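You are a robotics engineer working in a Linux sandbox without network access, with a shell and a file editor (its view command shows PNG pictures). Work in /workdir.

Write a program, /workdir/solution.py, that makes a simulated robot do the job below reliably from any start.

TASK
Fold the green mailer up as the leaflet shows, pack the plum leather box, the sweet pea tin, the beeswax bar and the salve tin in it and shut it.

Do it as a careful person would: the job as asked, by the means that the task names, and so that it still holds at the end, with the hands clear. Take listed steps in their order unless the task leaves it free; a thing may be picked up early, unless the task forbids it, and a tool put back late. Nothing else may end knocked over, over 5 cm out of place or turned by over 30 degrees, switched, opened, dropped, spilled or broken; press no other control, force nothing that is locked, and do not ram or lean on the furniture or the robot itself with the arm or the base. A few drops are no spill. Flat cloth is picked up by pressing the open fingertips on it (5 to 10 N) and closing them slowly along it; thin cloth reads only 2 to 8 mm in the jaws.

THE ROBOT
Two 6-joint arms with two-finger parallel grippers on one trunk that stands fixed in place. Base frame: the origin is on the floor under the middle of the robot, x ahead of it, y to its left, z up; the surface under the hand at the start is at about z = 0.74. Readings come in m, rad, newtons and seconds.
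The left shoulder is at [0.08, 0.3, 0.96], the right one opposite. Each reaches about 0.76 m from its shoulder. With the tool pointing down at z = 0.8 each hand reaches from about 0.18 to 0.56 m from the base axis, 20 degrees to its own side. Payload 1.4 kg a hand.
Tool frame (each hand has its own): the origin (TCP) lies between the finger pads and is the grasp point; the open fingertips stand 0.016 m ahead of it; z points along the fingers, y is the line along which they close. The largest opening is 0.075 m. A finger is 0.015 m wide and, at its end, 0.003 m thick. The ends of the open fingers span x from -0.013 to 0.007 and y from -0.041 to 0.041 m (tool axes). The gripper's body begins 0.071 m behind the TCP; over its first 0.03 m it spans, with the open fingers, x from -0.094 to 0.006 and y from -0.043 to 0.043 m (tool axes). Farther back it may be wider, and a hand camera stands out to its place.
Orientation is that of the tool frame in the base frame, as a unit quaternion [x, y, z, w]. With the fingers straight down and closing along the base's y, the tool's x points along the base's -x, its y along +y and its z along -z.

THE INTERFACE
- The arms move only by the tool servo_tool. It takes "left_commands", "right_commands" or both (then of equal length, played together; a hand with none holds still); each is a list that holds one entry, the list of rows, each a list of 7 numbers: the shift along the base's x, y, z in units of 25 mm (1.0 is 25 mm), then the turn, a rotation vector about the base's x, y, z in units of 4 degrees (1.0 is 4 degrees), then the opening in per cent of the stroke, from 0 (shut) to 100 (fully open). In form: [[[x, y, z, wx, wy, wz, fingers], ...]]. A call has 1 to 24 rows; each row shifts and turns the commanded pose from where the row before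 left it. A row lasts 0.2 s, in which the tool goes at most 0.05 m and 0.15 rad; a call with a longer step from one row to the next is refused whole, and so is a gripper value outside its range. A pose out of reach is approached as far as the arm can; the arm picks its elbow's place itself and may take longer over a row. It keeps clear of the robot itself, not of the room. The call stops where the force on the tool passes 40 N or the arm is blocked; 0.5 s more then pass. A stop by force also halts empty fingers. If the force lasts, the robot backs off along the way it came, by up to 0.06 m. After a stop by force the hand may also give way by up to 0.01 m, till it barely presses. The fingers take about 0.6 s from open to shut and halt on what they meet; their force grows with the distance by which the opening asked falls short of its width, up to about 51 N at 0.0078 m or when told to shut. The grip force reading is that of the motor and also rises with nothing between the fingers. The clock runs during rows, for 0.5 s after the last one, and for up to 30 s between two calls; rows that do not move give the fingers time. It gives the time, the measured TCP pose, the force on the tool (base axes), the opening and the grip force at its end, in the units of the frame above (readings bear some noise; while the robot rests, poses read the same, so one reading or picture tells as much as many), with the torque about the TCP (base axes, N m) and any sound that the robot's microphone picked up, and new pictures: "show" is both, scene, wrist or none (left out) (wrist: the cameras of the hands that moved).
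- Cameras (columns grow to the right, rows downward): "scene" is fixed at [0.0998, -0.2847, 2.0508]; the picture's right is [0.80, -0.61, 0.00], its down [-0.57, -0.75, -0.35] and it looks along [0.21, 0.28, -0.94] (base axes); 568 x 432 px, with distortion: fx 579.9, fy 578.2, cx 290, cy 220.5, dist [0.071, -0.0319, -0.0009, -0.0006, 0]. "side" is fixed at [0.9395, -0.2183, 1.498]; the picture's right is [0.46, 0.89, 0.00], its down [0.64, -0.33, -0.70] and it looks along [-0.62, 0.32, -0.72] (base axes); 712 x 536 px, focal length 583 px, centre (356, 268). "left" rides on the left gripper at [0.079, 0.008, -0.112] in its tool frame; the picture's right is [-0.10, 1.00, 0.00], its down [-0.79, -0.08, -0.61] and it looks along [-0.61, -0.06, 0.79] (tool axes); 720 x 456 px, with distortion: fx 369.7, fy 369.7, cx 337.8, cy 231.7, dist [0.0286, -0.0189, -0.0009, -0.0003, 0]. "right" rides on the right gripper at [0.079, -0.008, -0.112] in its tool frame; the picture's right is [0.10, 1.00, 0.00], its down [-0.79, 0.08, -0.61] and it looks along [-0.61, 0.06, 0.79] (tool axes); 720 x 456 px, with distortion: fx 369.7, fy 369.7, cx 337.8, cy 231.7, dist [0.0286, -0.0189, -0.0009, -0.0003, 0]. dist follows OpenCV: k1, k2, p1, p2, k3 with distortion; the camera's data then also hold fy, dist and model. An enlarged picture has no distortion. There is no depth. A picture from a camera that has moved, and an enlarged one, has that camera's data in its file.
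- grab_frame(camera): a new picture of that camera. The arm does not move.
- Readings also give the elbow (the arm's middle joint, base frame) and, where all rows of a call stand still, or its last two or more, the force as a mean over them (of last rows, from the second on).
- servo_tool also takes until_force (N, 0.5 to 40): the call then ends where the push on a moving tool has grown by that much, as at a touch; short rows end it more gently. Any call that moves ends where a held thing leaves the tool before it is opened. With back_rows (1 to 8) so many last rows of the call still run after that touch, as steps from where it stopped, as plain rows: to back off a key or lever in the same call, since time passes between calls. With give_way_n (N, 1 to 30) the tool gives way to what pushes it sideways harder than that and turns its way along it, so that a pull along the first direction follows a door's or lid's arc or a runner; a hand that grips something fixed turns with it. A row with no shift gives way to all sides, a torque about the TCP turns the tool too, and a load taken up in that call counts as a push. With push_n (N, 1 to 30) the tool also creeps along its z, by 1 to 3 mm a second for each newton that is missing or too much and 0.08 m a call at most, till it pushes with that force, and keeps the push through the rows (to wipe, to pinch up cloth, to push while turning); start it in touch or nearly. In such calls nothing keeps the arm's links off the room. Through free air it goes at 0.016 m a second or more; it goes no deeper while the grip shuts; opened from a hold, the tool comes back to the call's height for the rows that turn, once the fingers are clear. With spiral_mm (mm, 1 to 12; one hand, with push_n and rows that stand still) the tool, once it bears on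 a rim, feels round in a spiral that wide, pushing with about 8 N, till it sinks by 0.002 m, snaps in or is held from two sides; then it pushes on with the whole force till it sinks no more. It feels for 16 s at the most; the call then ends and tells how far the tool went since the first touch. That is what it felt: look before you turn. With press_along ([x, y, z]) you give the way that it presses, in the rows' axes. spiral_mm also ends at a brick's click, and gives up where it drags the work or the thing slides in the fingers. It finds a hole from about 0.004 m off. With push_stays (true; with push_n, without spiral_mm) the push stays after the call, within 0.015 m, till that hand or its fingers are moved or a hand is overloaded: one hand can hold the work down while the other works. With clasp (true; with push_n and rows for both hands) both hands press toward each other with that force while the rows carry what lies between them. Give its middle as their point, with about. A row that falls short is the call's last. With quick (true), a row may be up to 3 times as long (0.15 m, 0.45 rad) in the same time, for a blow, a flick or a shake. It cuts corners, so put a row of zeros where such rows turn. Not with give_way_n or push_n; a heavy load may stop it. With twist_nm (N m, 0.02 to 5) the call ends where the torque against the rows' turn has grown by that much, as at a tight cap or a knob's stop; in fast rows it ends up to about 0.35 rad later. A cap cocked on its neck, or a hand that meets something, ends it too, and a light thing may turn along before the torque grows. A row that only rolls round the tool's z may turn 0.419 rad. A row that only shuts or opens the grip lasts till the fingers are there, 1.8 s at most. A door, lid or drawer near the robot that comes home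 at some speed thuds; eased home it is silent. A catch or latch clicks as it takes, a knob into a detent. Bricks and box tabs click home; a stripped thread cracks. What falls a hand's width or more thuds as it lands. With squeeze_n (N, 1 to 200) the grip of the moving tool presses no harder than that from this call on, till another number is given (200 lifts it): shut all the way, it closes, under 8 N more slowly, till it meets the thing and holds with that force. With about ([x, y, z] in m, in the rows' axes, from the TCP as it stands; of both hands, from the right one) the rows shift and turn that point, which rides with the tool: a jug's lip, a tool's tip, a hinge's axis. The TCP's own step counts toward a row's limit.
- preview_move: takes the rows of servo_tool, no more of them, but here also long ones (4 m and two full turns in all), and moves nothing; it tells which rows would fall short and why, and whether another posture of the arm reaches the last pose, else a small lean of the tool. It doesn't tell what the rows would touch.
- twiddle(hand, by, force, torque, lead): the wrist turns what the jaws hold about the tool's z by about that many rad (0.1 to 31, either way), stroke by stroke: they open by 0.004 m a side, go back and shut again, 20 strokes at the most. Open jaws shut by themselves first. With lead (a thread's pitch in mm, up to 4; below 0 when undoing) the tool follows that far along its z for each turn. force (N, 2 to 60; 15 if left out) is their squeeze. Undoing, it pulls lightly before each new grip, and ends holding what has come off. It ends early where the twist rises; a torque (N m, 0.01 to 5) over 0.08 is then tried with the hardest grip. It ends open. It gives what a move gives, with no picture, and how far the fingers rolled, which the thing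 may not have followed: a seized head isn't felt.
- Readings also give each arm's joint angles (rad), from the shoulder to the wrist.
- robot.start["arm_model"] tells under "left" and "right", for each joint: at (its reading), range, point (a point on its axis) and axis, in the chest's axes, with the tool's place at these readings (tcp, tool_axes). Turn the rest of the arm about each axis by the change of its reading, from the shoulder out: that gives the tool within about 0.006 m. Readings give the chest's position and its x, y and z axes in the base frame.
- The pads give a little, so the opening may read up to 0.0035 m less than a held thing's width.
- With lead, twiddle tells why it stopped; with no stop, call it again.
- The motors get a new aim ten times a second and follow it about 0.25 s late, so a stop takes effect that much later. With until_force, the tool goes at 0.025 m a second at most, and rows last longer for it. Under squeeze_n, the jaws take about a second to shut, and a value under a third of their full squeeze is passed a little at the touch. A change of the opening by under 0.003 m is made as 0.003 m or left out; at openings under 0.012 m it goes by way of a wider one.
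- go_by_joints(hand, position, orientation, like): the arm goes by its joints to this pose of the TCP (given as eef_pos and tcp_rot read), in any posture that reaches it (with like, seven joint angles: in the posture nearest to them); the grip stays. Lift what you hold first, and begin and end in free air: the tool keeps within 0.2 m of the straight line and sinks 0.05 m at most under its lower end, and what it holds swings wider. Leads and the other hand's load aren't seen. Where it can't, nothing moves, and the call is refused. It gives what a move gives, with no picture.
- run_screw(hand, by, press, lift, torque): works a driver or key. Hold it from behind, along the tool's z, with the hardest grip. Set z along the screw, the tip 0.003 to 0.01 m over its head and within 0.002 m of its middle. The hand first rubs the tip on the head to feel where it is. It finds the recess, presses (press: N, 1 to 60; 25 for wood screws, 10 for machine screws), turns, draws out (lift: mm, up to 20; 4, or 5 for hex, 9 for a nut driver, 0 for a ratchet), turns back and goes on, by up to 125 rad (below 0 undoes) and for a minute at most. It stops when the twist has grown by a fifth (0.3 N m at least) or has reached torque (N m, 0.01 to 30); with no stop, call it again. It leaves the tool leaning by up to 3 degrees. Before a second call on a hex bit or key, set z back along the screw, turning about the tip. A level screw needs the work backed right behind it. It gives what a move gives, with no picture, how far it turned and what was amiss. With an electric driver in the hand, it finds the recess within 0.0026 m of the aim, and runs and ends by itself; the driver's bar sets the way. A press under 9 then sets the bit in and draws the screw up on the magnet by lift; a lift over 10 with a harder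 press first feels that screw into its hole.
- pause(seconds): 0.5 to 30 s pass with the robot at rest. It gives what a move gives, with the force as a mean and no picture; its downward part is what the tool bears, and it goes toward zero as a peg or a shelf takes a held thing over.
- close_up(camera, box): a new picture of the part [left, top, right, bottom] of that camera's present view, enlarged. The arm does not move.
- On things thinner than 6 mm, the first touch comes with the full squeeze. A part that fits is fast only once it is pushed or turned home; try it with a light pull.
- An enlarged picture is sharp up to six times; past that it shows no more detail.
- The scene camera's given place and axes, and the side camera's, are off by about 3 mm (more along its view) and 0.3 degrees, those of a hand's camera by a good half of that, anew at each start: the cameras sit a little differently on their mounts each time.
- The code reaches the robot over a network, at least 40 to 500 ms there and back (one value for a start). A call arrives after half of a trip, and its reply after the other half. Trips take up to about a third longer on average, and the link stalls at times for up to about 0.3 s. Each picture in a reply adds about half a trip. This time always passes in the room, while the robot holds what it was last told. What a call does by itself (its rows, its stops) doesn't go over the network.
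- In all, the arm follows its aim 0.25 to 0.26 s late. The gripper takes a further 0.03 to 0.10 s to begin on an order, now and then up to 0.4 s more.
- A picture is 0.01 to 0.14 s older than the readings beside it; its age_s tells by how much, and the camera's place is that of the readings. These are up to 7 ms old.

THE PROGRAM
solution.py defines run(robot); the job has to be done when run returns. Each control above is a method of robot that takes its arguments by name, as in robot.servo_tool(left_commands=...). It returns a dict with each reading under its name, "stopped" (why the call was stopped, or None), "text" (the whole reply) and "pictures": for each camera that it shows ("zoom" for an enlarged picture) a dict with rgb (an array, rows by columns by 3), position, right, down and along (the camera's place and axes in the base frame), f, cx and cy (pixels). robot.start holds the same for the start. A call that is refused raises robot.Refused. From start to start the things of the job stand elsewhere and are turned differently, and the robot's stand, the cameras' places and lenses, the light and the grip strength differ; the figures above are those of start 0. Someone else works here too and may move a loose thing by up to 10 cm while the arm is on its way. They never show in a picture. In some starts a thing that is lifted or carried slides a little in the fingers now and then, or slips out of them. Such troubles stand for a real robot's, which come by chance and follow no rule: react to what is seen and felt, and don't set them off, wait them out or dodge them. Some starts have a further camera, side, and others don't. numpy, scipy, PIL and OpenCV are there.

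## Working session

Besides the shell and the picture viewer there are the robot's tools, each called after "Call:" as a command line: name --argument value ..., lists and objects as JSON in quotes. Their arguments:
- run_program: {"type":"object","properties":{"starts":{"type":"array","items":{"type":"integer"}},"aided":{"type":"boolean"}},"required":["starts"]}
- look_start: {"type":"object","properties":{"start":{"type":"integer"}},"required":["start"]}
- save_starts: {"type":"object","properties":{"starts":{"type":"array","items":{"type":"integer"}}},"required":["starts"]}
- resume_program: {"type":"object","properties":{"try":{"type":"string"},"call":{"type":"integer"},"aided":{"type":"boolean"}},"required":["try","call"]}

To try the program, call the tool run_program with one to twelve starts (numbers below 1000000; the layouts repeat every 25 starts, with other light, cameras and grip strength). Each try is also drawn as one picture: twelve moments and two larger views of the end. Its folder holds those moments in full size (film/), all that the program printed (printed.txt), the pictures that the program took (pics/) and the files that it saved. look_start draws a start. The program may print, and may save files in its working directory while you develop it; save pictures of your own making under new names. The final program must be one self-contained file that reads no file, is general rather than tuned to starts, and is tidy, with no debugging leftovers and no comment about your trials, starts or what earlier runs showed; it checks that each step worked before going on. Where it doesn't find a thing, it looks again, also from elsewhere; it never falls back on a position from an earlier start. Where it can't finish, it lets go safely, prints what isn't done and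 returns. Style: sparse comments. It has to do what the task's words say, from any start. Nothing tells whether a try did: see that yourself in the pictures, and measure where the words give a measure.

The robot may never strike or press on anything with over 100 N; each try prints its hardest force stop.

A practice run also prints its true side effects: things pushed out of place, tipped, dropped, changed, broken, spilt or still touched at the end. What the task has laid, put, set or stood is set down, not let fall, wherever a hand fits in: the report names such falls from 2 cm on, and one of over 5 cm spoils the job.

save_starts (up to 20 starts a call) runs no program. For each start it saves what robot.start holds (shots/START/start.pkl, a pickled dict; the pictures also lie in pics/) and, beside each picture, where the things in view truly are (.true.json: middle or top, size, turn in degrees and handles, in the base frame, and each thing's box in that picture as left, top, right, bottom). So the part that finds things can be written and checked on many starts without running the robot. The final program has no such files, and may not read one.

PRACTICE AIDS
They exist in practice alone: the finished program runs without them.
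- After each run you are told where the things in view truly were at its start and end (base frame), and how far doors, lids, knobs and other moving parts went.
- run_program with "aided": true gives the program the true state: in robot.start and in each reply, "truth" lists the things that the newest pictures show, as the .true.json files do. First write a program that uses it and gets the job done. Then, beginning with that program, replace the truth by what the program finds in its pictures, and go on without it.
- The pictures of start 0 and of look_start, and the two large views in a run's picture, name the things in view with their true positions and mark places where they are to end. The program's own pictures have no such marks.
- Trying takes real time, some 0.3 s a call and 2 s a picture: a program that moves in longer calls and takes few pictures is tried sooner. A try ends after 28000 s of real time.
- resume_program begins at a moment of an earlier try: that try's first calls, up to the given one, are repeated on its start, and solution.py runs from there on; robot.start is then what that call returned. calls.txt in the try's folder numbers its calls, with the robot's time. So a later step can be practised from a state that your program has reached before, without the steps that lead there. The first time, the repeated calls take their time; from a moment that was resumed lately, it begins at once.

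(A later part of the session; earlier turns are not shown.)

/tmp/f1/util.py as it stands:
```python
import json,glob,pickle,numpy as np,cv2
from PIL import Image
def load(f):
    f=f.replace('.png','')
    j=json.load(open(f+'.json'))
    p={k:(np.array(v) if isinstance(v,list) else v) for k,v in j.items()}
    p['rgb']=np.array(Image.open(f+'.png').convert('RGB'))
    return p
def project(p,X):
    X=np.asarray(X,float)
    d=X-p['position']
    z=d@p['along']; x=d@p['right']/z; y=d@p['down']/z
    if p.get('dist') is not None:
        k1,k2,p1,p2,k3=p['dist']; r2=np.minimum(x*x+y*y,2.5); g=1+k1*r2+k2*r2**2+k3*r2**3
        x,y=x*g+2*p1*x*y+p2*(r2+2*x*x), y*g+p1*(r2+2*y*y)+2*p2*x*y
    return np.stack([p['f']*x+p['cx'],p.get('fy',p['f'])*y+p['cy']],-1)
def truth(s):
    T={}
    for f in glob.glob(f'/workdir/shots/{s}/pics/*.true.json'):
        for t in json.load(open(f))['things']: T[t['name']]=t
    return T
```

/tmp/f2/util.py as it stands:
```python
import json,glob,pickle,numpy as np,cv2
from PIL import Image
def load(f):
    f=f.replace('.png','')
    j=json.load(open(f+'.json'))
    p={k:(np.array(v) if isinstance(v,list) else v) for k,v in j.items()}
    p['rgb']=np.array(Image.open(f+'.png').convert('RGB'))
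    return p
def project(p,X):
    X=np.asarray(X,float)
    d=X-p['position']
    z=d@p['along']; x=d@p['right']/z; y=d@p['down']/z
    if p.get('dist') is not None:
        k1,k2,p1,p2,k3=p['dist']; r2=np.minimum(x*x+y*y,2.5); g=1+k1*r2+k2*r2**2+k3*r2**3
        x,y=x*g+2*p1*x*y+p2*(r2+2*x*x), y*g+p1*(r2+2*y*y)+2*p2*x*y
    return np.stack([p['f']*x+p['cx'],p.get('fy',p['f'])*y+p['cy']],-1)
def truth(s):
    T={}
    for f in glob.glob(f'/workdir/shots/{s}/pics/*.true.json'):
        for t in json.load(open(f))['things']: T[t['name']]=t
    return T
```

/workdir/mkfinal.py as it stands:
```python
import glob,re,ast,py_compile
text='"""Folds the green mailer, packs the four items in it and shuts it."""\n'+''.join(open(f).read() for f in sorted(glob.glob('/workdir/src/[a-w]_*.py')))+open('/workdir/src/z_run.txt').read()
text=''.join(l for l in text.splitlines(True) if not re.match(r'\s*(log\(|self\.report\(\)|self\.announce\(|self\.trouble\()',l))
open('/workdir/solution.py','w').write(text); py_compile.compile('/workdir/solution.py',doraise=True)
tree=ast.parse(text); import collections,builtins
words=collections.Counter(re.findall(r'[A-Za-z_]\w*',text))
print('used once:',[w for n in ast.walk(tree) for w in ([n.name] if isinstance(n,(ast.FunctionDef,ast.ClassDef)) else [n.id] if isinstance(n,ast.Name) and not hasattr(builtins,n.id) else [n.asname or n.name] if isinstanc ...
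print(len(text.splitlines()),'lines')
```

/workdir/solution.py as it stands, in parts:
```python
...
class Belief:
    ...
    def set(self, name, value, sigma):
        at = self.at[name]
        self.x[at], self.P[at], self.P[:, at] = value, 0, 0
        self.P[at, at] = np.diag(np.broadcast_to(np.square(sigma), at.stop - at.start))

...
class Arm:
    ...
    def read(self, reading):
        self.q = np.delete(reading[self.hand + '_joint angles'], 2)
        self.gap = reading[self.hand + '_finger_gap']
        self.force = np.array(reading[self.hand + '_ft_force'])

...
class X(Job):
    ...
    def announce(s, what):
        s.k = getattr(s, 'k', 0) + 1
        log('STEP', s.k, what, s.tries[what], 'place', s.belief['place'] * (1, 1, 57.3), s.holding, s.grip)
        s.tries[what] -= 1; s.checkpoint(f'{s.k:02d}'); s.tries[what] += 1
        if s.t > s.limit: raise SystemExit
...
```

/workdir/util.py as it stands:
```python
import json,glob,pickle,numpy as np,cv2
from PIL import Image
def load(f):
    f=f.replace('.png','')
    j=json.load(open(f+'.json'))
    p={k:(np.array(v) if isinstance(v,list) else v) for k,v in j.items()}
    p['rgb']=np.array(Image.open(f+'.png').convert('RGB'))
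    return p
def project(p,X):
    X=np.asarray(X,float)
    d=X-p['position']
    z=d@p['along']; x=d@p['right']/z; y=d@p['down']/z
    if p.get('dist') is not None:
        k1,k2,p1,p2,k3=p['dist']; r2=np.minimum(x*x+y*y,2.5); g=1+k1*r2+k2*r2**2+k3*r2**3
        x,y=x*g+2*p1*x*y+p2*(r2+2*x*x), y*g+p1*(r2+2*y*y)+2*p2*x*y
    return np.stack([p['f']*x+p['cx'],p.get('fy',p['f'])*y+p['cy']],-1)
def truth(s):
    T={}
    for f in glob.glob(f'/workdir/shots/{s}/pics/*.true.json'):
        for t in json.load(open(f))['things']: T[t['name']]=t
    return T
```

```bash
cd /workdir; export OMP_NUM_THREADS=1; (timeout 400 python3 dry.py "[0,4,17]" 0 0.001 > /tmp/dry_a.txt 2>&1 &) ; cat src/z_run.txt; timeout 400 python3 dry.py "[19,3,14]" 0 0.001; sleep 10; cat /tmp/dry_a.txt
```

```text
def run(robot):
    job = Job(robot)
    undone = job.work()
    if undone:
        print(f'Not done: could not {undone}, nor go on from there; {len(job.packed)} of the {len(ITEMS)} items are packed.')
    else:
        print('The mailer is folded, packed and shut.')
19 None t=585 cpu=48 ['lift the right side', 'pack item 3 of 4', 'pack item 4 of 4']
3 None t=580 cpu=33 ['lift the right side', 'pack item 4 of 4']
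14 None t=589 cpu=27 ['lift the right side', 'pack item 3 of 4', 'pack item 4 of 4']
0 None t=600 cpu=59 ['lift the right side', 'pack item 3 of 4', 'pack item 4 of 4']
4 None t=565 cpu=34 ['lift the right side', 'pack item 4 of 4']
```

```bash
cd /workdir; sed -n 175,644p src/g_work.py | cut -c1-200 | head -250
```

```text
        other = OTHER[hand]
        self.arrange({hand: goal} if self.grips(other) else {other: PARKED[other], hand: goal})

    def way_off(self, hand, T, gap, space):
        """The nearest free pose to which a hand gets straight from where it touches."""
        lengths = np.arange(0.007, 0.08, 0.007)
        poses = pose(p=DIRECTIONS[:, None] * lengths[:, None]) @ T
        pierced = space.pierced(hand, np.concatenate([[[T]] * len(poses), poses], 1), gap)
        best = np.argsort(space.cost(hand, poses[:, 1], gap, 0.009) + 1e4 * pierced[:, 3])[:36]
        poses = poses[best]
        cost = space.cost(hand, poses.reshape(-1, 4, 4), gap, 0.009).reshape(poses.shape[:2]) + 1e4 * pierced[best]
        tips = space.room((poses[..., :3, :] @ (*TIP, 1)).reshape(-1, 3), 0.018).reshape(cost.shape)
        cost += 0.2 * (1000 * np.maximum(0.018 - tips, 0)) ** 2
        total = np.cumsum(cost, 1) / 4 + 6 * cost + 400 * lengths + 3 * (poses[:, -1:, :3, 3] - T[:3, 3]) @ T[:3, 2] / lengths[-1]
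        return poses[:, 2:].reshape(-1, 4, 4)[total[:, 2:].argmin()]

    def holder(self, hand, names, spaces, points, pushes):
        """The best pose in which an open hand holds the mailer down against these pushes, its lack of room and its drawbacks."""
        M, poses = self.belief.M, self.belief.poses()
        grid = np.array([(x, y, CARD) for x in np.arange(-0.05, 0.26, 0.025) for y in np.arange(-0.224, 0.23, 0.032)])
        T = M @ by_tip(HOLDING[None], grid[:, None]).reshape(-1, 4, 4)
        if self.holding == hand:
            T = np.r_[T, [self.arms[hand].aim.T]]
        for jaw in (1, -1):
            tips = T[:, :3] @ (0, jaw * SPAN / 2, TIP[2], 1)
            T = T[np.min([PANELS[name].beyond(apply(inv(poses[name]), tips)[:, :2]) for name in names], 0) < -0.009]
        twist = np.abs(np.cross(T[:, None, :3, 3] - points, pushes)[..., 2]).max(1)
        wish = (twist / 0.12) ** 2 + (deg(np.arccos(-T[:, 2, 2])) / 8) ** 2 + 4 * np.any(T != self.arms[hand].aim.T, (1, 2))
        strokes = np.stack([pose(p=0.03 * EZ) @ T] + [T] * len(spaces), 1)
        best, worst = choose(hand, strokes, [Station(spaces[0], SPAN)] + [Station(space, SPAN, -HOLD * EZ) for space in spaces], wish)
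        return T[best], worst, wish[best]

    def held(self, cost, hand, entry, path, states, supports=('floor',)):
        """The plan for a stroke through these states with a hold by the other hand, or None."""
        if self.grips(OTHER[hand]):
            return Plan(cost, hand, entry, path)
        spaces = [self.space(state).beside(hand, aim.T, aim.gap, aim.push) for state, aim in zip(states, path)]
        points, pushes = np.array([apply(aim.T, TIP) for aim in path]), np.array([aim.push for aim in path])
        hold, tight, drawback = self.holder(OTHER[hand], supports, spaces, points, pushes)
        log('   plan', hand, round(cost), round(tight), round(drawback, 1), (apply(inv(self.belief.M), hold[:3, 3]) * 1000).round())
        return Plan(cost + tight + drawback, hand, entry, path, hold) if tight < TIGHT else None

    def begin(self, plan):
        """Go to the plan's entry, hold the mailer down, look from close by and move the plan to where the mailer is seen."""
        other, before = OTHER[plan.hand], self.belief.M
        if plan.hold is None:
            self.alone(plan.hand, plan.entry)
        elif self.holding == other and np.all(plan.hold == self.arms[other].aim.T):
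            self.arrange({plan.hand: plan.entry})
        else:
            self.arrange({plan.hand: plan.entry, other: Aim(shifted(plan.hold, 0.03 * EZ), SPAN)})
        if plan.hold is not None and self.holding != other:
            self.arrange({other: Aim(shifted(plan.hold, 0.03 * EZ), SPAN)})
            self.move({other: [Aim(shifted(plan.hold, 0.009 * EZ))]}, 0.012)
            self.touch({other: [Aim(plan.hold), Aim(plan.hold, SPAN, -2 * EZ, 3), Aim(plan.hold, SPAN, -HOLD * EZ)]})
            self.hold(other, 0.03 * EZ)
        self.glance(plan.hand)
        shift, turn = distance(self.belief.M, before)
        if shift > 0.012 or turn > rad(5):
            raise Failure('the mailer has moved')
        change = self.belief.M @ inv(before)
        return [Aim(change @ aim.T, aim.gap, change[:3, :3] @ aim.push) for aim in plan.path]

    def touch(self, paths):
        """A slow move into contact; a force stop at the first touch is no harm."""
        try:
            self.move(paths, 0.003)
        except Stopped:
            self.move(paths, 0.002)

    def let_go(self):
        hand = self.holding
        if hand:
            T, self.holding, self.grip = self.arms[hand].aim.T, None, None
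            if self.arms[hand].aim.gap < 0.005:
                self.move({hand: [Aim(T, push=-EZ / 2)]})
                self.arms[hand].contact = TIP
                self.move({hand: [Aim(T, min(self.arms[hand].gap + 0.024, STROKE))]})
                self.move({hand: [Aim(shifted(T, self.way_out))]}, 0.018)
            else:
                self.move({hand: [Aim(T, push=-2 * EZ), Aim(shifted(T, 0.005 * EZ), rows=1.5), Aim(shifted(T, self.way_out))]}, 0.02)
            self.arms[hand].contact = TIP

    def slide(self, goal):
        """Drag the mailer to this pose by the wall that is gripped, if the hand can."""
        hand, M = self.holding, self.belief.M
        places = [between(M, goal, share) for share in steps(0, 1, 0.25)]
        path = np.array([place @ inv(M) @ self.arms[hand].aim.T for place in places])
        costs = [self.room(hand, {'floor': place}, PANELS, True).cost(hand, T[None], 0.01, push=-CLAMP * EZ)[0] for place, T in zip(places, path)]
        log('   slide', hand, np.round(costs))
        if max(costs) < costs[0] + TIGHT:
            self.arrange({OTHER[hand]: PARKED[OTHER[hand]]})
            self.move({hand: [Aim(T, 0, -1.5 * EZ) for T in path]}, 0.012, 0.06)
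            self.move({hand: [Aim(path[-1], 0, -CLAMP * EZ, 3)]})
            self.way_out = goal[:3, :3] @ M[:3, :3].T @ self.way_out
            self.belief.put(goal, 0.006)
            self.look()

    def creased(self, fold, angle):
        self.belief.set(fold, max(self.belief[fold][0], rad(rest_after(angle))), rad(4 + angle / 25))


class Work(Hands):
    """The strokes that fold the card."""

    def edge_keys(self, fold, name, spot, way, finger, angles, force, depth, tilt, gap, bend=()):
        """Keys that push a panel's edge up; force, depth, tilt and gap are tables over the angle."""
        keys, start, sunk = [], angles[0], None
        for angle in angles:
            state = {fold: angle, **{other: max(self.belief.angles[other], min(0.8 * (angle - start), most)) for other, most in zip(bend, (24, 11))}}
            edge = apply(panel_poses(np.eye(4), {**self.belief.angles, **state})[name], spot)
            u, z, sunk = edge @ way, edge[2], min(edge[2], 0.015) if sunk is None else sunk
            push, deep, lean, wide = (np.interp(angle, *table) for table in (force, depth, tilt, gap))
            need = crease(fold, angle, start)
            lift = max((need - push * z) / max(u - PANELS[fold].point @ way, 0.01), -0.3 * push)
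            deep, lean = max(deep / 1000, sunk), rad(lean)
            u += (finger < 0) * (0.003 + 0.107 * deep) - deep * np.sin(lean)
            keys.append(Key(state, (u, max(z - deep * np.cos(lean), 0)), deg(lean), wide / 1000, (-push, lift)))
        return keys

    def plan_across(self, hand, way, finger, keys, places, leans, touched, supports=('floor',), signs=(1, -1), after=None, turning=(50, 140)):
        """The best stroke through the keys by the outer (1) or the inner (-1) finger.

        Places along the crease and pairs of first and last sideways leans come with what each costs."""
        M, first = self.belief.M, keys[0]
        out, along = M[:3, :3] @ way, M[:3, :3] @ np.cross(EZ, way)
        slant = np.tan(rad(max(first.tilt - 11, 0)))
        keys = [Key(first.state, first.tip + (0.011 + (0.018 + z) * slant, z), first.tilt, first.gap, (0, 0)) for z in (0.035, 0)] + keys
        shares = np.interp([max(key.state.values()) + sum(key.state.values()) for key in keys], turning, (0, 1))
        strokes, wish = [], []
        for (place, dislike), sign, (start, end, strain) in product(places, signs, leans):
            strokes.append([])
            wish.append(dislike + strain)
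            for key, share in zip(keys, shares):
                lean = start + share * (end - start)
                R = rot(along, rad(key.tilt)) @ rot(out, rad(lean)) @ facing(-EZ, sign * along)
                tip = TIP + (0.006 * np.clip(-sign * lean / 4, -1, 1) * (1 - share), finger * sign * key.gap / 2, 0)
                strokes[-1].append(by_tip(R, M[:3, 3] + key.tip[0] * out + place * along + key.tip[1] * EZ, tip))
        pushes = [key.push[0] * out + key.push[1] * EZ for key in keys]
        stations = [Station(self.room(hand, key.state, touched * (k > 1)), key.gap, push) for k, (key, push) in enumerate(zip(keys, pushes))]
        wish = np.array(wish) + (after(hand, np.array(strokes)[:, -1]) if after else 0)
        best, worst = choose(hand, np.array(strokes), stations, wish)
        log('   across', hand, round(worst), round(wish[best], 1), str(list(product(places, signs, leans))[best]).replace('np.float64', ''))
        if worst < TIGHT:
            entry, *path = (Aim(T, key.gap, push) for T, key, push in zip(strokes[best], keys, pushes))
            return self.held(worst + wish[best], hand, entry, path, [key.state for key in keys[1:]], supports)

    def meet(self, plan):
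        """Set a finger against the edge; returns the rest of the stroke, moved to where the edge was felt."""
        hand, (beside, edge, *arc) = plan.hand, self.begin(plan)
        out = unit(beside.T[:3, 3] - edge.T[:3, 3])
        down = -2 * EZ * (apply(beside.T, TIP)[2] < TABLE_Z + 0.006)
        self.move({hand: [Aim(shifted(beside.T, 0.008 * EZ))]}, 0.012)
        self.settle([hand], 0.004)
        self.touch({hand: [Aim(beside.T, push=down)]})
        if not down.any():
            return [edge, *arc]
        self.move({hand: [Aim(edge.T, push=0.75 * down), Aim(edge.T, push=edge.push + down / 2)]}, 0.005)
        miss = self.arms[hand].T[:3, 3] - edge.T[:3, 3]
        log('   miss', (miss @ self.belief.M[:3, :3] * 1000).round(1))
        if abs(miss @ out) < 0.011:
            return [Aim(shifted(aim.T, miss), aim.gap, aim.push) for aim in arc]

    def leave(self, hand, out, more=0.0):
        T = self.arms[hand].aim.T
        self.move({hand: [Aim(shifted(T, d * out + h * EZ)) for d, h in ((0.003, 0), (0.014, 0.012), (0.014 + more, 0.03 + more))]}, 0.015)

    def plan_pry(self, hand, wall):
        ear, way = f'{hand} {wall} ear', SIDE[hand] * EY
        keys = self.edge_keys(ear, ear, 0.1666 * way, way, 1, steps(0, 44, 9), ((0, 44), (5, 4.4)), ([0], [0]), ([0], [5]), ([0], [50]))
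        places = [(SIDE[hand] * PANELS[wall].axis[1] * x, 0) for x in mm(88, 96, 104)]
        return self.plan_across(hand, way, 1, keys, places, [(a, a, (a / 1.8) ** 2) for a in range(-12, 13, 4)], [ear], ('floor', wall))

    def pry(self, plan, fold, more=0.0):
        """Lift a flat panel by the friction of a finger pad against its edge."""
        arc = self.meet(plan)
        if arc:
            self.belief.loosen(fold, rad(15))
            self.move({plan.hand: arc}, 0.009)
            self.report()
        self.leave(plan.hand, SIDE[plan.hand] * self.belief.M[:3, 1], more)

    def plan_grip(self, hand):
        """A grip on the front wall, from its present slant to upright."""
        M, s, now = self.belief.M, SIDE[hand], self.belief.angles['front']
        axis, strokes, wish = (PANELS['front'].point, EY), [], []
        for y, lean, steeper in product((45, 60, 75), (8, 16, 24), (0, 5, 10)):
            upright = by_tip(rot(EX, -s * rad(lean)) @ facing(-EZ, s * EY), mm(-66.5, s * y, 41))
            arc = [hinge(*axis, rad(a - 90)) @ upright for a in np.linspace(max(now, min(now + 25 + 0.8 * steeper, 62 + steeper)), 87, 4)]
            first = by_tip(arc[0][:3, :3], apply(hinge(*axis, rad(now - 90)) @ upright, TIP))
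            strokes.append(M @ [shifted(first, -0.05 * first[:3, 2]), first, *arc])
            wish.append(((y - 60) / 10) ** 2 + ((lean - 16) / 5) ** 2 + (steeper / 2.5) ** 2)
        stations = [Station(self.room(hand, None, without, True), 0.04) for without in ([], ['front'])]
        stations += [Station(self.space({'front': a}, ['front']), 0, -CLAMP * EZ * (a > 86)) for a in np.linspace(max(now, 65), 87, 4)]
        best, worst = choose(hand, np.array(strokes), stations, wish)
        log('   grip', hand, round(worst), best)
        if worst < TIGHT:
            entry, first, *arc = strokes[best]
            return Plan(worst, hand, Aim(entry, 0.04), [Aim(first, 0.04)] + [Aim(T, 0, -3 * EZ) for T in arc])

    def grip_front(self, plan):
        """Grip the front wall and stand it upright; this hand then holds the mailer."""
        hand, (first, shut, *arc) = plan.hand, self.begin(plan)
        self.move({hand: [Aim(shifted(first.T, -0.03 * first.T[:3, 2]))]}, 0.012)
        self.settle([hand], 0.004)
        self.move({hand: [first]}, 0.012)
        self.move({hand: [Aim(first.T, 0.018), Aim(shut.T, 0, -EZ, 3)]}, rest=2, squeeze_n=40)
        self.let_go()
        self.arrange({OTHER[hand]: PARKED[OTHER[hand]]}, True)
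        self.move({hand: arc + [Aim(arc[-1].T, 0, -CLAMP * EZ)]}, 0.008, 0.06)
        self.hold(hand, -0.045 * arc[-1].T[:3, 2], 'front')
        self.belief.set('front', rad(87), rad(3))

    def plan_bridge(self, hand):
        """The open fingers' slanted edges laid across both ears of one side, which holds the front and the back upright."""
        s, ear, now = SIDE[hand], f'{hand} back ear', self.belief.angles['back']
        angles, ears, gap = steps(now, max(now + 1, 89.5), 10), [ear, f'{hand} front ear'], 0.067
        frames = [self.belief.poses({'back': a})[ear] for a in angles]
        options, strokes = list(product((36, 40, 45, 50), (-0.01, 0, 0.012), (-10, 0, 10))), []
        for lean, along, turn in options:
            R = self.belief.M[:3, :3] @ rot(EZ, rad(turn)) @ rot(EX, -s * rad(lean)) @ facing(-EZ, -s * EY)
            bar = SLANT + along * unit((-88, 0, -73)) + EY * np.sign(R[:, 1] @ self.belief.M[:3, 0]) * (gap / 2 + 0.0025)
            path = [by_tip(R, apply(frame, mm(129.5, s * 134, 1.4)), bar) for frame in frames]
            strokes.append([shifted(path[0], 0.03 * EZ), *path])
        pushes = [-crease('back', a, now - 3) / 0.029 * frame[:3, 0] for a, frame in zip(angles, frames)]
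        stations = [Station(self.room(hand), gap)] + [Station(self.room(hand, {'back': a}, ears), gap, push) for a, push in zip(angles, pushes)]
        stations[-1].push = -BRIDGE * EZ
        best, worst = choose(hand, np.array(strokes), stations, [((lean - 41) / 4) ** 2 + (along / 0.008) ** 2 + (turn / 4) ** 2 for lean, along, turn in options])
        log('   bridge', hand, round(worst), options[best])
        if worst < TIGHT:
            entry, *path = strokes[best]
            return Plan(worst, hand, Aim(entry, gap), [Aim(T, gap, push) for T, push in zip(path, pushes)])

    def bridge(self, plan):
        hand, path = plan.hand, self.begin(plan)
        self.arms[hand].contact = SLANT
        self.move({hand: [Aim(shifted(path[0].T, 0.008 * EZ))]}, 0.012)
        self.settle([hand], 0.004)
        self.belief.loosen('back', rad(15))
        # The front springs outward harder than the back; the hand leans against that.
        presses = [Aim(path[-1].T, push=lean * self.belief.M[:3, 0] - BRIDGE * EZ, rows=3) for lean in (0, 1.5)]
        self.move({hand: path + presses}, 0.006)
        self.report()
        self.hold(hand, 0.03 * EZ, 'ears')
        self.belief.set('front', rad(87), rad(2))
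        self.belief.set('back', rad(88), rad(2))

    def draw_walls(self, front, back):
        """Turn the front and the back inward by these angles, with the jaws that bridge their ears."""
        aim, M, swing = self.arms[self.holding].aim, self.belief.M, (front - back) / 2
```

```bash
cd /workdir; cat /tmp/dry_a.txt; python3 - <<'EOF'
s=open('mkfinal.py').read()
if 'capitalize' not in s:
    s=s.replace("text=''.join(l for l","text=text.replace('self.announce(what)',\"print(f'Next: {what}.')\")  # capitalize\ntext=''.join(l for l",1)
    open('mkfinal.py','w').write(s)
EOF
python3 mkfinal.py; python3 - <<'EOF'
import ast
t=ast.parse(open('/workdir/solution.py').read())
for f in ast.walk(t):
    if isinstance(f,ast.FunctionDef):
        st={n.id for n in ast.walk(f) if isinstance(n,ast.Name) and isinstance(n.ctx,ast.Store)}|{a.arg for a in f.args.args}
        ld={n.id for n in ast.walk(f) if isinstance(n,ast.Name) and isinstance(n.ctx,ast.Load)}
        u=st-ld-{'_','self'}
        if u: print(f.name,u)
import builtins
defined={n.name for n in ast.walk(t) if isinstance(n,(ast.FunctionDef,ast.ClassDef))}|{n.id for n in ast.walk(t) if isinstance(n,ast.Name) and isinstance(n.ctx,ast.Store)}|{a.arg for a in ast.walk(t) if isinstance(a,ast.arg)}|{(a.asname or a.name) for a in ast.walk(t) if isinstance(a,ast.alias)}|{h.name for h in ast.walk(t) if isinstance(h,ast.ExceptHandler)}
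print('undefined',{n.id for n in ast.walk(t) if isinstance(n,ast.Name)}-defined-set(dir(builtins)))
attrs={n.attr for n in ast.walk(t) if isinstance(n,ast.Attribute) and isinstance(n.value,ast.Name) and n.value.id=='self' and isinstance(n.ctx,ast.Load)}
have={n.attr for n in ast.walk(t) if isinstance(n,ast.Attribute) and isinstance(n.ctx,ast.Store)}|defined
print('attrs missing',attrs-have)
EOF
grep -n "log\b\|report\|truth\|open(" solution.py; awk 'length>160' solution.py | wc -l; grep -n "#" solution.py | cut -c1-170
```

```text
0 None t=600 cpu=59 ['lift the right side', 'pack item 3 of 4', 'pack item 4 of 4']
4 None t=565 cpu=34 ['lift the right side', 'pack item 4 of 4']
17 None t=594 cpu=28 ['lift the right side', 'pack item 4 of 4']
used once: ['run', '__getitem__']
2704 lines
undefined set()
attrs missing set()
571:        self.tone = np.log(colour + 0.12) @ TONE_AXES
2
156:# The blank, in its own frame: origin under the middle of the floor, x toward the lid, y to the left.
498:# A tone is lightness, redness and yellowness, against the table's colour.
503:# The pale frame printed on the lid's outside: points on the line, each with one to either side of it.
1313:# Rolling a side: angles of its two top creases, the fingertip's place on the inner wall, tilt, push, drag, the outer finger's place.
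1689:        # The front springs outward harder than the back; the hand leans against that.
1912:# Shutting: angles of the lid and the tuck, the tool's lean toward the robot, the push away from the robot and down.
1917:# How the lid may stand after a try at shutting it.
2084:# The hand leans over away from the robot only for an item that lies close to the stand.
2091:# What the blank sweeps when it is dragged, and where the fingers pry at it: middle x, half length, half width.
2249:# The angles at which a side's three creases may come to rest after a lift, and after a roll that has not clicked.
2430:            # The push draws the back wall upright, and its wing forward.
2598:            # An ear that has sprung back overhangs the outer wall and keeps it from rising.
```

```bash
cd /workdir; rm -rf /tmp/src_054; cp -r src /tmp/src_054; cp solution.py /tmp/final_054.py
```

```text
(no output)
```

Call:
run_program --starts '[500,504,502,503,506,509,511,513,514,516,518,519]'

```text
start 500: the program ran to its end; ended at 1002 s after 480 calls; force stops 0; side effects: none; picture: runs/054_start500/film.png
truly, at the start (base frame, m): green mailer middle [0.307, 0.091, 0.741], turned -65.0 degrees; plum leather box middle [0.274, -0.234, 0.749], turned 180.0 degrees; green mailer inside top [0.311, 0.093, 0.743], turned -65.0 degrees; sweet pea tin middle [0.347, 0.413, 0.748], turned -140.0 degrees; beeswax bar middle [0.235, 0.408, 0.748], turned -164.0 degrees; salve tin middle [0.429, -0.227, 0.749], turned 118.0 degrees; green mailer left back ear middle [0.341, 0.255, 0.741], turned to 0.0 degrees (shut 90.0, open 0.0); green mailer right front ear middle [0.273, -0.073, 0.741], turned to -0.0 degrees (shut 90.0, open 0.0); green mailer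 front wall middle [0.216, 0.05, 0.741], turned to 0.0 degrees (shut 90.0, open 0.0); green mailer left lid wing middle [0.439, 0.286, 0.741], turned to 0.0 degrees (shut 90.0, open 0.0); green mailer right outer wall middle [0.366, -0.038, 0.741], turned to 0.0 degrees (shut 90.0, open 0.0); green mailer right wall top middle [0.382, -0.072, 0.741], turned to 0.0 degrees (shut 90.0, open 0.0); green mailer left wall top middle [0.232, 0.255, 0.741], turned to 0.0 degrees (shut 90.0, open 0.0); green mailer left outer wall middle [0.248, 0.221, 0.741], turned to 0.0 degrees (shut 90.0, open 0.0); green mailer left inner wall middle [0.217, 0.289, 0.741], turned to 0.0 degrees (shut 90.0, open 0.0); green mailer right inner wall middle [0.397, -0.106, 0.741], turned to 0.0 degrees (shut 90.0, open 0.0)
truly, at the end (base frame, m): green mailer middle [0.405, 0.007, 0.741], turned -92.0 degrees; plum leather box middle [0.402, -0.057, 0.752], turned 178.0 degrees; green mailer inside top [0.409, 0.007, 0.743], turned -92.0 degrees; sweet pea tin middle [0.38, 0.018, 0.751], turned -92.0 degrees; beeswax bar middle [0.407, 0.077, 0.751], turned 178.0 degrees; salve tin middle [0.437, 0.01, 0.752], turned 146.0 degrees; green mailer left wall top middle [0.409, 0.112, 0.81], turned to 89.5 degrees (shut 90.0, open 0.0); green mailer right wall top middle [0.402, -0.098, 0.81], turned to 89.4 degrees (shut 90.0, open 0.0); green mailer left front ear middle [0.372, 0.113, 0.775], turned to 89.6 degrees (shut 90.0, open 0.0); green mailer right front ear middle [0.365, -0.097, 0.775], turned to 89.6 degrees (shut 90.0, open 0.0); green mailer left outer wall middle [0.409, 0.115, 0.776], turned to 89.6 degrees (shut 90.0, open 0.0); green mailer left lid wing middle [0.409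, 0.104, 0.782], turned to 89.4 degrees (shut 90.0, open 0.0); green mailer left inner wall middle [0.409, 0.108, 0.776], turned to 89.9 degrees (shut 90.0, open 0.0); green mailer right outer wall middle [0.402, -0.102, 0.776], turned to 89.6 degrees (shut 90.0, open 0.0); green mailer right inner wall middle [0.402, -0.095, 0.776], turned to 90.0 degrees (shut 90.0, open 0.0); green mailer right lid wing middle [0.402, -0.091, 0.782], turned to 89.1 degrees (shut 90.0, open 0.0)
truly, parts that move: green mailer left back ear turns from 90 (shut) to 0 (open) degrees: 0 at the start, -12.1 to 166.2 on the way, 89.6 at the end; green mailer right front ear turns from 90 (shut) to 0 (open) degrees: -0 at the start, -0 to 167.8 on the way, 89.6 at the end; green mailer front wall turns from 90 (shut) to 0 (open) degrees: 0 at the start, 0 to 89.5 on the way, 89.3 at the end; green mailer left lid wing turns from 90 (shut) to 0 (open) degrees: 0 at the start, 0 to 163.9 on the way, 89.4 at the end; green mailer right outer wall turns from 90 (shut) to 0 (open) degrees: 0 at the start, 0 to 90.4 on the way, 89.6 at the end; green mailer right wall top turns from 90 (shut) to 0 (open) degrees: 0 at the start, 0 to 95.4 on the way, 89.4 at the end; green mailer left wall top turns from 90 (shut) to 0 (open) degrees: 0 at the start, 0 to 98.2 on the way, 89.5 at the end; green mailer left outer wall turns from 90 (shut) to 0 (open) degrees: 0 at the start, -5.5 to 90.2 on the way, 89.6 at the end
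Next: find the mailer.
Next: start the back wall.
Next: fold the back wall.
Next: fold the back wall.
Next: start the front wall.
Next: stand the front wall up.
Next: fold the left front ear.
Next: fold the left back ear.
Next: raise the back wall.
Next: brace the walls.
Next: fold the right front ear.
Next: fold the right back ear.
Next: fold the right front ear.
Next: lift the right side.
Next: fold the right side.
Next: fold the left back ear.
Next: fold the left front ear.
Next: lift the left side.
Next: fold the left side.
Next: centre the box.
Next: pack item 1 of 4.
Next: pack item 2 of 4.
Could not pack item 2 of 4 at this try: a hand was held up (stopped in row 5 (left hand): the held thing left the tool; the commanded pose is now the measured one)
Next: find the sweet pea tin.
Next: pack item 2 of 4.
Next: pack item 3 of 4.
Next: pack item 3 of 4.
Next: pack item 4 of 4.
Next: pack item 4 of 4.
Next: check the contents.
Next: centre the packed box.
Next: fold the tuck.
Next: fold the left wing.
Next: fold the right wing.
Next: shut the lid.
Next: take the hands away.
The mailer is folded, packed and shut.

start 504: the program ran to its end; ended at 1024 s after 574 calls; force stops 0; side effects: none; picture: runs/054_start504/film.png
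truly, at the start (base frame, m): green mailer middle [0.302, -0.008, 0.741], turned -94.0 degrees; plum leather box middle [0.213, -0.353, 0.749], turned -156.0 degrees; green mailer inside top [0.306, -0.008, 0.743], turned -94.0 degrees; sweet pea tin middle [0.552, 0.236, 0.748], turned -67.0 degrees; beeswax bar middle [0.294, 0.314, 0.748], turned -131.0 degrees; salve tin middle [0.347, -0.422, 0.749], turned -24.0 degrees; green mailer right outer wall middle [0.292, -0.15, 0.741], turned to 0.0 degrees (shut 90.0, open 0.0); green mailer right wall top middle [0.289, -0.187, 0.741], turned to 0.0 degrees (shut 90.0, open 0.0); green mailer left outer wall middle [0.312, 0.134, 0.741], turned to 0.0 degrees (shut 90.0, open 0.0); green mailer right inner wall middle [0.287, -0.224, 0.741], turned to 0.0 degrees (shut 90.0, open 0.0); green mailer left wall top middle [0.314, 0.171, 0.741], turned to 0.0 degrees (shut 90.0, open 0.0); green mailer left back ear middle [0.41, 0.12, 0.741], turned to 0.0 degrees (shut 90.0, open 0.0); green mailer right back ear middle [0.391, -0.15, 0.741], turned to 0.0 degrees (shut 90.0, open 0.0); green mailer right front ear middle [0.193, -0.136, 0.741], turned to -0.0 degrees (shut 90.0, open 0.0); green mailer left inner wall middle [0.317, 0.208, 0.741], turned to 0.0 degrees (shut 90.0, open 0.0); green mailer left front ear middle [0.212, 0.133, 0.741], turned to -0.0 degrees (shut 90.0, open 0.0)
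truly, at the end (base frame, m): green mailer middle [0.414, -0.001, 0.741], turned -91.0 degrees; plum leather box middle [0.408, -0.066, 0.752], turned 178.0 degrees; green mailer inside top [0.418, -0.001, 0.743], turned -91.0 degrees; sweet pea tin middle [0.383, 0.011, 0.751], turned -92.0 degrees; beeswax bar middle [0.42, 0.071, 0.751], turned 178.0 degrees; green mailer right wall top middle [0.412, -0.106, 0.81], turned to 89.7 degrees (shut 90.0, open 0.0); green mailer left wall top middle [0.417, 0.105, 0.81], turned to 89.6 degrees (shut 90.0, open 0.0); green mailer left front ear middle [0.38, 0.105, 0.775], turned to 89.6 degrees (shut 90.0, open 0.0); green mailer right outer wall middle [0.412, -0.109, 0.776], turned to 89.6 degrees (shut 90.0, open 0.0); green mailer right inner wall middle [0.412, -0.102, 0.776], turned to 89.7 degrees (shut 90.0, open 0.0); green mailer right lid wing middle [0.412, -0.097, 0.782], turned to 91.6 degrees (shut 90.0, open 0.0); green mailer left outer wall middle [0.417, 0.108, 0.776], turned to 89.6 degrees (shut 90.0, open 0.0); green mailer left inner wall middle [0.417, 0.101, 0.776], turned to 89.8 degrees (shut 90.0, open 0.0); green mailer left lid wing middle [0.417, 0.096, 0.782], turned to 90.9 degrees (shut 90.0, open 0.0); green mailer right back ear middle [0.448, -0.107, 0.774], turned to 89.6 degrees (shut 90.0, open 0.0); green mailer left back ear middle [0.453, 0.104, 0.774], turned to 89.6 degrees (shut 90.0, open 0.0)
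truly, parts that move: green mailer right outer wall turns from 90 (shut) to 0 (open) degrees: 0 at the start, -5.9 to 90 on the way, 89.6 at the end; green mailer right wall top turns from 90 (shut) to 0 (open) degrees: 0 at the start, 0 to 96.2 on the way, 89.7 at the end; green mailer left outer wall turns from 90 (shut) to 0 (open) degrees: 0 at the start, -0.1 to 90.3 on the way, 89.6 at the end; green mailer right inner wall turns from 90 (shut) to 0 (open) degrees: 0 at the start, -0.2 to 105.2 on the way, 89.7 at the end; green mailer left wall top turns from 90 (shut) to 0 (open) degrees: 0 at the start, 0 to 96.2 on the way, 89.6 at the end; green mailer left back ear turns from 90 (shut) to 0 (open) degrees: 0 at the start, -9.7 to 167.5 on the way, 89.6 at the end; green mailer right back ear turns from 90 (shut) to 0 (open) degrees: 0 at the start, -10.5 to 161.9 on the way, 89.6 at the end; green mailer right front ear turns from 90 (shut) to 0 (open) degrees: -0 at the start, -0 to 167.4 on the way, 89.6 at the end
Next: find the mailer.
Next: start the back wall.
Next: fold the back wall.
Next: fold the back wall.
Next: start the front wall.
Next: stand the front wall up.
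Next: fold the right front ear.
Next: fold the right back ear.
Next: raise the back wall.
Next: brace the walls.
Next: fold the left front ear.
Next: fold the left back ear.
Next: lift the left side.
Next: fold the left side.
Next: fold the right front ear.
Next: fold the right back ear.
Next: lift the right side.
Next: fold the right side.
Next: centre the box.
Next: pack item 1 of 4.
Next: pack item 2 of 4.
Next: pack item 3 of 4.
Next: pack item 4 of 4.
Could not pack item 4 of 4 at this try: the plum leather box is not where it was
Next: find the plum leather box.
Next: pack item 4 of 4.
Next: pack item 4 of 4.
Next: check the contents.
Next: centre the packed box.
Next: fold the tuck.
Next: fold the left wing.
Next: fold the right wing.
Next: shut the lid.
Next: take the hands away.
The mailer is folded, packed and shut.

start 502: the program ran to its end; ended at 976 s after 444 calls; force stops 0; side effects: none; picture: runs/054_start502/film.png
truly, at the start (base frame, m): green mailer middle [0.376, 0.053, 0.741], turned -93.0 degrees; plum leather box middle [0.579, -0.196, 0.749], turned 85.0 degrees; green mailer inside top [0.38, 0.053, 0.743], turned -93.0 degrees; sweet pea tin middle [0.381, 0.348, 0.748], turned 174.0 degrees; beeswax bar middle [0.437, 0.411, 0.748], turned 12.0 degrees; salve tin middle [0.448, -0.283, 0.749], turned 20.0 degrees; green mailer left outer wall middle [0.384, 0.196, 0.741], turned to 0.0 degrees (shut 90.0, open 0.0); green mailer left wall top middle [0.386, 0.233, 0.741], turned to 0.0 degrees (shut 90.0, open 0.0); green mailer left front ear middle [0.284, 0.193, 0.741], turned to -0.0 degrees (shut 90.0, open 0.0); green mailer left inner wall middle [0.387, 0.27, 0.741], turned to 0.0 degrees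 (shut 90.0, open 0.0); green mailer left back ear middle [0.482, 0.183, 0.741], turned to 0.0 degrees (shut 90.0, open 0.0); green mailer front wall middle [0.276, 0.058, 0.741], turned to 0.0 degrees (shut 90.0, open 0.0); green mailer right front ear middle [0.27, -0.076, 0.741], turned to -0.0 degrees (shut 90.0, open 0.0); green mailer back wall middle [0.477, 0.048, 0.741], turned to -0.0 degrees (shut 90.0, open 0.0); green mailer right outer wall middle [0.369, -0.089, 0.741], turned to 0.0 degrees (shut 90.0, open 0.0); green mailer right wall top middle [0.367, -0.126, 0.741], turned to 0.0 degrees (shut 90.0, open 0.0)
truly, at the end (base frame, m): green mailer middle [0.401, -0.004, 0.741], turned -92.0 degrees; sweet pea tin middle [0.371, 0.005, 0.751], turned 87.0 degrees; beeswax bar middle [0.405, 0.065, 0.751], turned -2.0 degrees; salve tin middle [0.427, 0.003, 0.752], turned 63.0 degrees; green mailer right wall top middle [0.398, -0.109, 0.81], turned to 89.6 degrees (shut 90.0, open 0.0); green mailer left wall top middle [0.404, 0.101, 0.81], turned to 89.0 degrees (shut 90.0, open 0.0); green mailer right front ear middle [0.361, -0.108, 0.775], turned to 89.6 degrees (shut 90.0, open 0.0); green mailer left front ear middle [0.368, 0.102, 0.775], turned to 89.6 degrees (shut 90.0, open 0.0); green mailer right outer wall middle [0.398, -0.112, 0.776], turned to 89.6 degrees (shut 90.0, open 0.0); green mailer right inner wall middle [0.398, -0.105, 0.776], turned to 89.8 degrees (shut 90.0, open 0.0); green mailer right lid wing middle [0.398, -0.1, 0.782], turned to 91.3 degrees (shut 90.0, open 0.0); green mailer left outer wall middle [0.405, 0.105, 0.776], turned to 89.6 degrees (shut 90.0, open 0.0); green mailer left inner wall middle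 [0.404, 0.098, 0.776], turned to 90.4 degrees (shut 90.0, open 0.0); green mailer left lid wing middle [0.404, 0.093, 0.782], turned to 90.8 degrees (shut 90.0, open 0.0); green mailer left back ear middle [0.44, 0.1, 0.774], turned to 89.6 degrees (shut 90.0, open 0.0); green mailer lid middle [0.402, -0.004, 0.807], turned to 90.9 degrees (shut 90.0, open 0.0)
truly, parts that move: green mailer left outer wall turns from 90 (shut) to 0 (open) degrees: 0 at the start, -1.6 to 90.3 on the way, 89.6 at the end; green mailer left wall top turns from 90 (shut) to 0 (open) degrees: 0 at the start, 0 to 98.4 on the way, 89 at the end; green mailer left front ear turns from 90 (shut) to 0 (open) degrees: -0 at the start, -0 to 167.7 on the way, 89.6 at the end; green mailer left inner wall turns from 90 (shut) to 0 (open) degrees: 0 at the start, 0 to 108.2 on the way, 90.4 at the end; green mailer left back ear turns from 90 (shut) to 0 (open) degrees: 0 at the start, -9 to 165.5 on the way, 89.6 at the end; green mailer front wall turns from 90 (shut) to 0 (open) degrees: 0 at the start, 0 to 90.3 on the way, 89.2 at the end; green mailer right front ear turns from 90 (shut) to 0 (open) degrees: -0 at the start, -0 to 165.6 on the way, 89.6 at the end; green mailer back wall turns from 90 (shut) to 0 (open) degrees: -0 at the start, -0 to 142.6 on the way, 91.1 at the end
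Next: find the mailer.
Next: start the back wall.
Next: fold the back wall.
Next: start the front wall.
Next: stand the front wall up.
Next: fold the left front ear.
Next: fold the left back ear.
Next: raise the back wall.
Next: brace the walls.
Next: fold the right front ear.
Next: fold the right back ear.
Next: fold the right front ear.
Next: lift the right side.
Next: fold the right side.
Next: fold the left back ear.
Next: lift the left side.
Next: fold the left side.
Next: centre the box.
Next: pack item 1 of 4.
Next: pack item 2 of 4.
Next: pack item 3 of 4.
Next: pack item 4 of 4.
Next: check the contents.
Next: centre the packed box.
Next: fold the tuck.
Next: fold the left wing.
Next: fold the right wing.
Next: shut the lid.
Next: take the hands away.
Next: press the lid home.
Next: take the hands away.
The mailer is folded, packed and shut.

start 503: the program ran to its end; ended at 762 s after 389 calls; force stops 0; side effects: none; picture: runs/054_start503/film.png
truly, at the start (base frame, m): green mailer middle [0.345, 0.069, 0.741], turned -101.0 degrees; plum leather box middle [0.273, -0.259, 0.749], turned 51.0 degrees; green mailer inside top [0.349, 0.068, 0.743], turned -101.0 degrees; sweet pea tin middle [0.563, 0.361, 0.748], turned 32.0 degrees; beeswax bar middle [0.267, 0.359, 0.748], turned 65.0 degrees; salve tin middle [0.377, -0.264, 0.749], turned -146.0 degrees; green mailer left front ear middle [0.273, 0.22, 0.741], turned to -0.0 degrees (shut 90.0, open 0.0); green mailer left outer wall middle [0.372, 0.209, 0.741], turned to 0.0 degrees (shut 90.0, open 0.0); green mailer left wall top middle [0.379, 0.245, 0.741], turned to 0.0 degrees (shut 90.0, open 0.0); green mailer left inner wall middle [0.386, 0.282, 0.741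], turned to 0.0 degrees (shut 90.0, open 0.0); green mailer right front ear middle [0.223, -0.045, 0.741], turned to -0.0 degrees (shut 90.0, open 0.0); green mailer right outer wall middle [0.319, -0.071, 0.741], turned to 0.0 degrees (shut 90.0, open 0.0); green mailer right wall top middle [0.312, -0.108, 0.741], turned to 0.0 degrees (shut 90.0, open 0.0); green mailer right inner wall middle [0.305, -0.144, 0.741], turned to 0.0 degrees (shut 90.0, open 0.0); green mailer front wall middle [0.247, 0.088, 0.741], turned to 0.0 degrees (shut 90.0, open 0.0); green mailer left back ear middle [0.468, 0.183, 0.741], turned to 0.0 degrees (shut 90.0, open 0.0)
truly, at the end (base frame, m): green mailer middle [0.393, 0.045, 0.741], turned -90.0 degrees; plum leather box middle [0.273, -0.259, 0.749], turned 51.0 degrees; green mailer inside top [0.397, 0.045, 0.743], turned -90.0 degrees; sweet pea tin middle [0.563, 0.361, 0.748], turned 32.0 degrees; beeswax bar middle [0.267, 0.359, 0.748], turned 65.0 degrees; salve tin middle [0.377, -0.264, 0.749], turned -146.0 degrees; green mailer left front ear middle [0.328, 0.161, 0.784], turned to 68.6 degrees (shut 90.0, open 0.0); green mailer left inner wall middle [0.391, 0.262, 0.744], turned to 0.8 degrees (shut 90.0, open 0.0); green mailer left wall top middle [0.391, 0.225, 0.742], turned to 0.7 degrees (shut 90.0, open 0.0); green mailer left lid wing middle [0.487, 0.169, 0.872], turned to -0.9 degrees (shut 90.0, open 0.0); green mailer left outer wall middle [0.392, 0.188, 0.742], turned to 0.7 degrees (shut 90.0, open 0.0); green mailer left back ear middle [0.439, 0.164, 0.779], turned to 64.0 degrees (shut 90.0, open 0.0); green mailer right inner wall middle [0.394, -0.127, 0.785], turned to 0.7 degrees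 (shut 90.0, open 0.0); green mailer right wall top middle [0.394, -0.13, 0.749], turned to 91.8 degrees (shut 90.0, open 0.0); green mailer right front ear middle [0.332, -0.06, 0.786], turned to 88.9 degrees (shut 90.0, open 0.0); green mailer right outer wall middle [0.394, -0.097, 0.743], turned to 3.1 degrees (shut 90.0, open 0.0)
truly, parts that move: green mailer left front ear turns from 90 (shut) to 0 (open) degrees: -0 at the start, -0 to 164.4 on the way, 68.6 at the end; green mailer left outer wall turns from 90 (shut) to 0 (open) degrees: 0 at the start, -10.4 to 1.7 on the way, 0.7 at the end; green mailer left wall top turns from 90 (shut) to 0 (open) degrees: 0 at the start, 0 to 7 on the way, 0.7 at the end; green mailer left inner wall turns from 90 (shut) to 0 (open) degrees: 0 at the start, 0 to 1.2 on the way, 0.8 at the end; green mailer right front ear turns from 90 (shut) to 0 (open) degrees: -0 at the start, -0 to 166.5 on the way, 88.9 at the end; green mailer right outer wall turns from 90 (shut) to 0 (open) degrees: 0 at the start, -7 to 10 on the way, 3.1 at the end; green mailer right wall top turns from 90 (shut) to 0 (open) degrees: 0 at the start, 0 to 158 on the way, 91.8 at the end; green mailer right inner wall turns from 90 (shut) to 0 (open) degrees: 0 at the start, -1 to 9.2 on the way, 0.7 at the end
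Next: find the mailer.
Next: start the back wall.
Next: fold the back wall.
Next: fold the back wall.
Next: start the front wall.
Next: stand the front wall up.
Next: fold the left front ear.
Next: fold the left back ear.
Next: raise the back wall.
Next: brace the walls.
Next: fold the right front ear.
Next: fold the right back ear.
Next: lift the right side.
Next: fold the right front ear.
Next: lift the right side.
Next: lift the right side.
Next: lift the right side.
Next: fold the right side.
Next: fold the right side.
Next: fold the right side.
Next: fold the right side.
Next: square the walls.
Next: fold the right side.
Next: fold the right side.
Next: fold the right side.
Next: fold the right side.
Not done: could not fold the right side, nor go on from there; 0 of the 4 items are packed.

start 506: the program ran to its end; ended at 812 s after 442 calls; force stops 0; side effects: none; picture: runs/054_start506/film.png
truly, at the start (base frame, m): green mailer middle [0.415, 0.062, 0.741], turned -81.0 degrees; plum leather box middle [0.373, -0.25, 0.749], turned 156.0 degrees; green mailer inside top [0.419, 0.063, 0.743], turned -81.0 degrees; sweet pea tin middle [0.52, 0.322, 0.748], turned 42.0 degrees; beeswax bar middle [0.615, 0.308, 0.748], turned 116.0 degrees; salve tin middle [0.679, -0.222, 0.749], turned -55.0 degrees; green mailer right front ear middle [0.338, -0.086, 0.741], turned to -0.0 degrees (shut 90.0, open 0.0); green mailer right wall top middle [0.443, -0.115, 0.741], turned to 0.0 degrees (shut 90.0, open 0.0); green mailer right outer wall middle [0.437, -0.078, 0.741], turned to 0.0 degrees (shut 90.0, open 0.0); green mailer right inner wall middle [0.448, -0.152, 0.741], turned to 0.0 degrees (shut 90.0, open 0.0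); green mailer front wall middle [0.316, 0.047, 0.741], turned to 0.0 degrees (shut 90.0, open 0.0); green mailer right back ear middle [0.534, -0.056, 0.741], turned to 0.0 degrees (shut 90.0, open 0.0); green mailer back wall middle [0.515, 0.078, 0.741], turned to -0.0 degrees (shut 90.0, open 0.0); green mailer left inner wall middle [0.382, 0.276, 0.741], turned to 0.0 degrees (shut 90.0, open 0.0); green mailer left front ear middle [0.296, 0.181, 0.741], turned to -0.0 degrees (shut 90.0, open 0.0); green mailer left wall top middle [0.387, 0.24, 0.741], turned to 0.0 degrees (shut 90.0, open 0.0)
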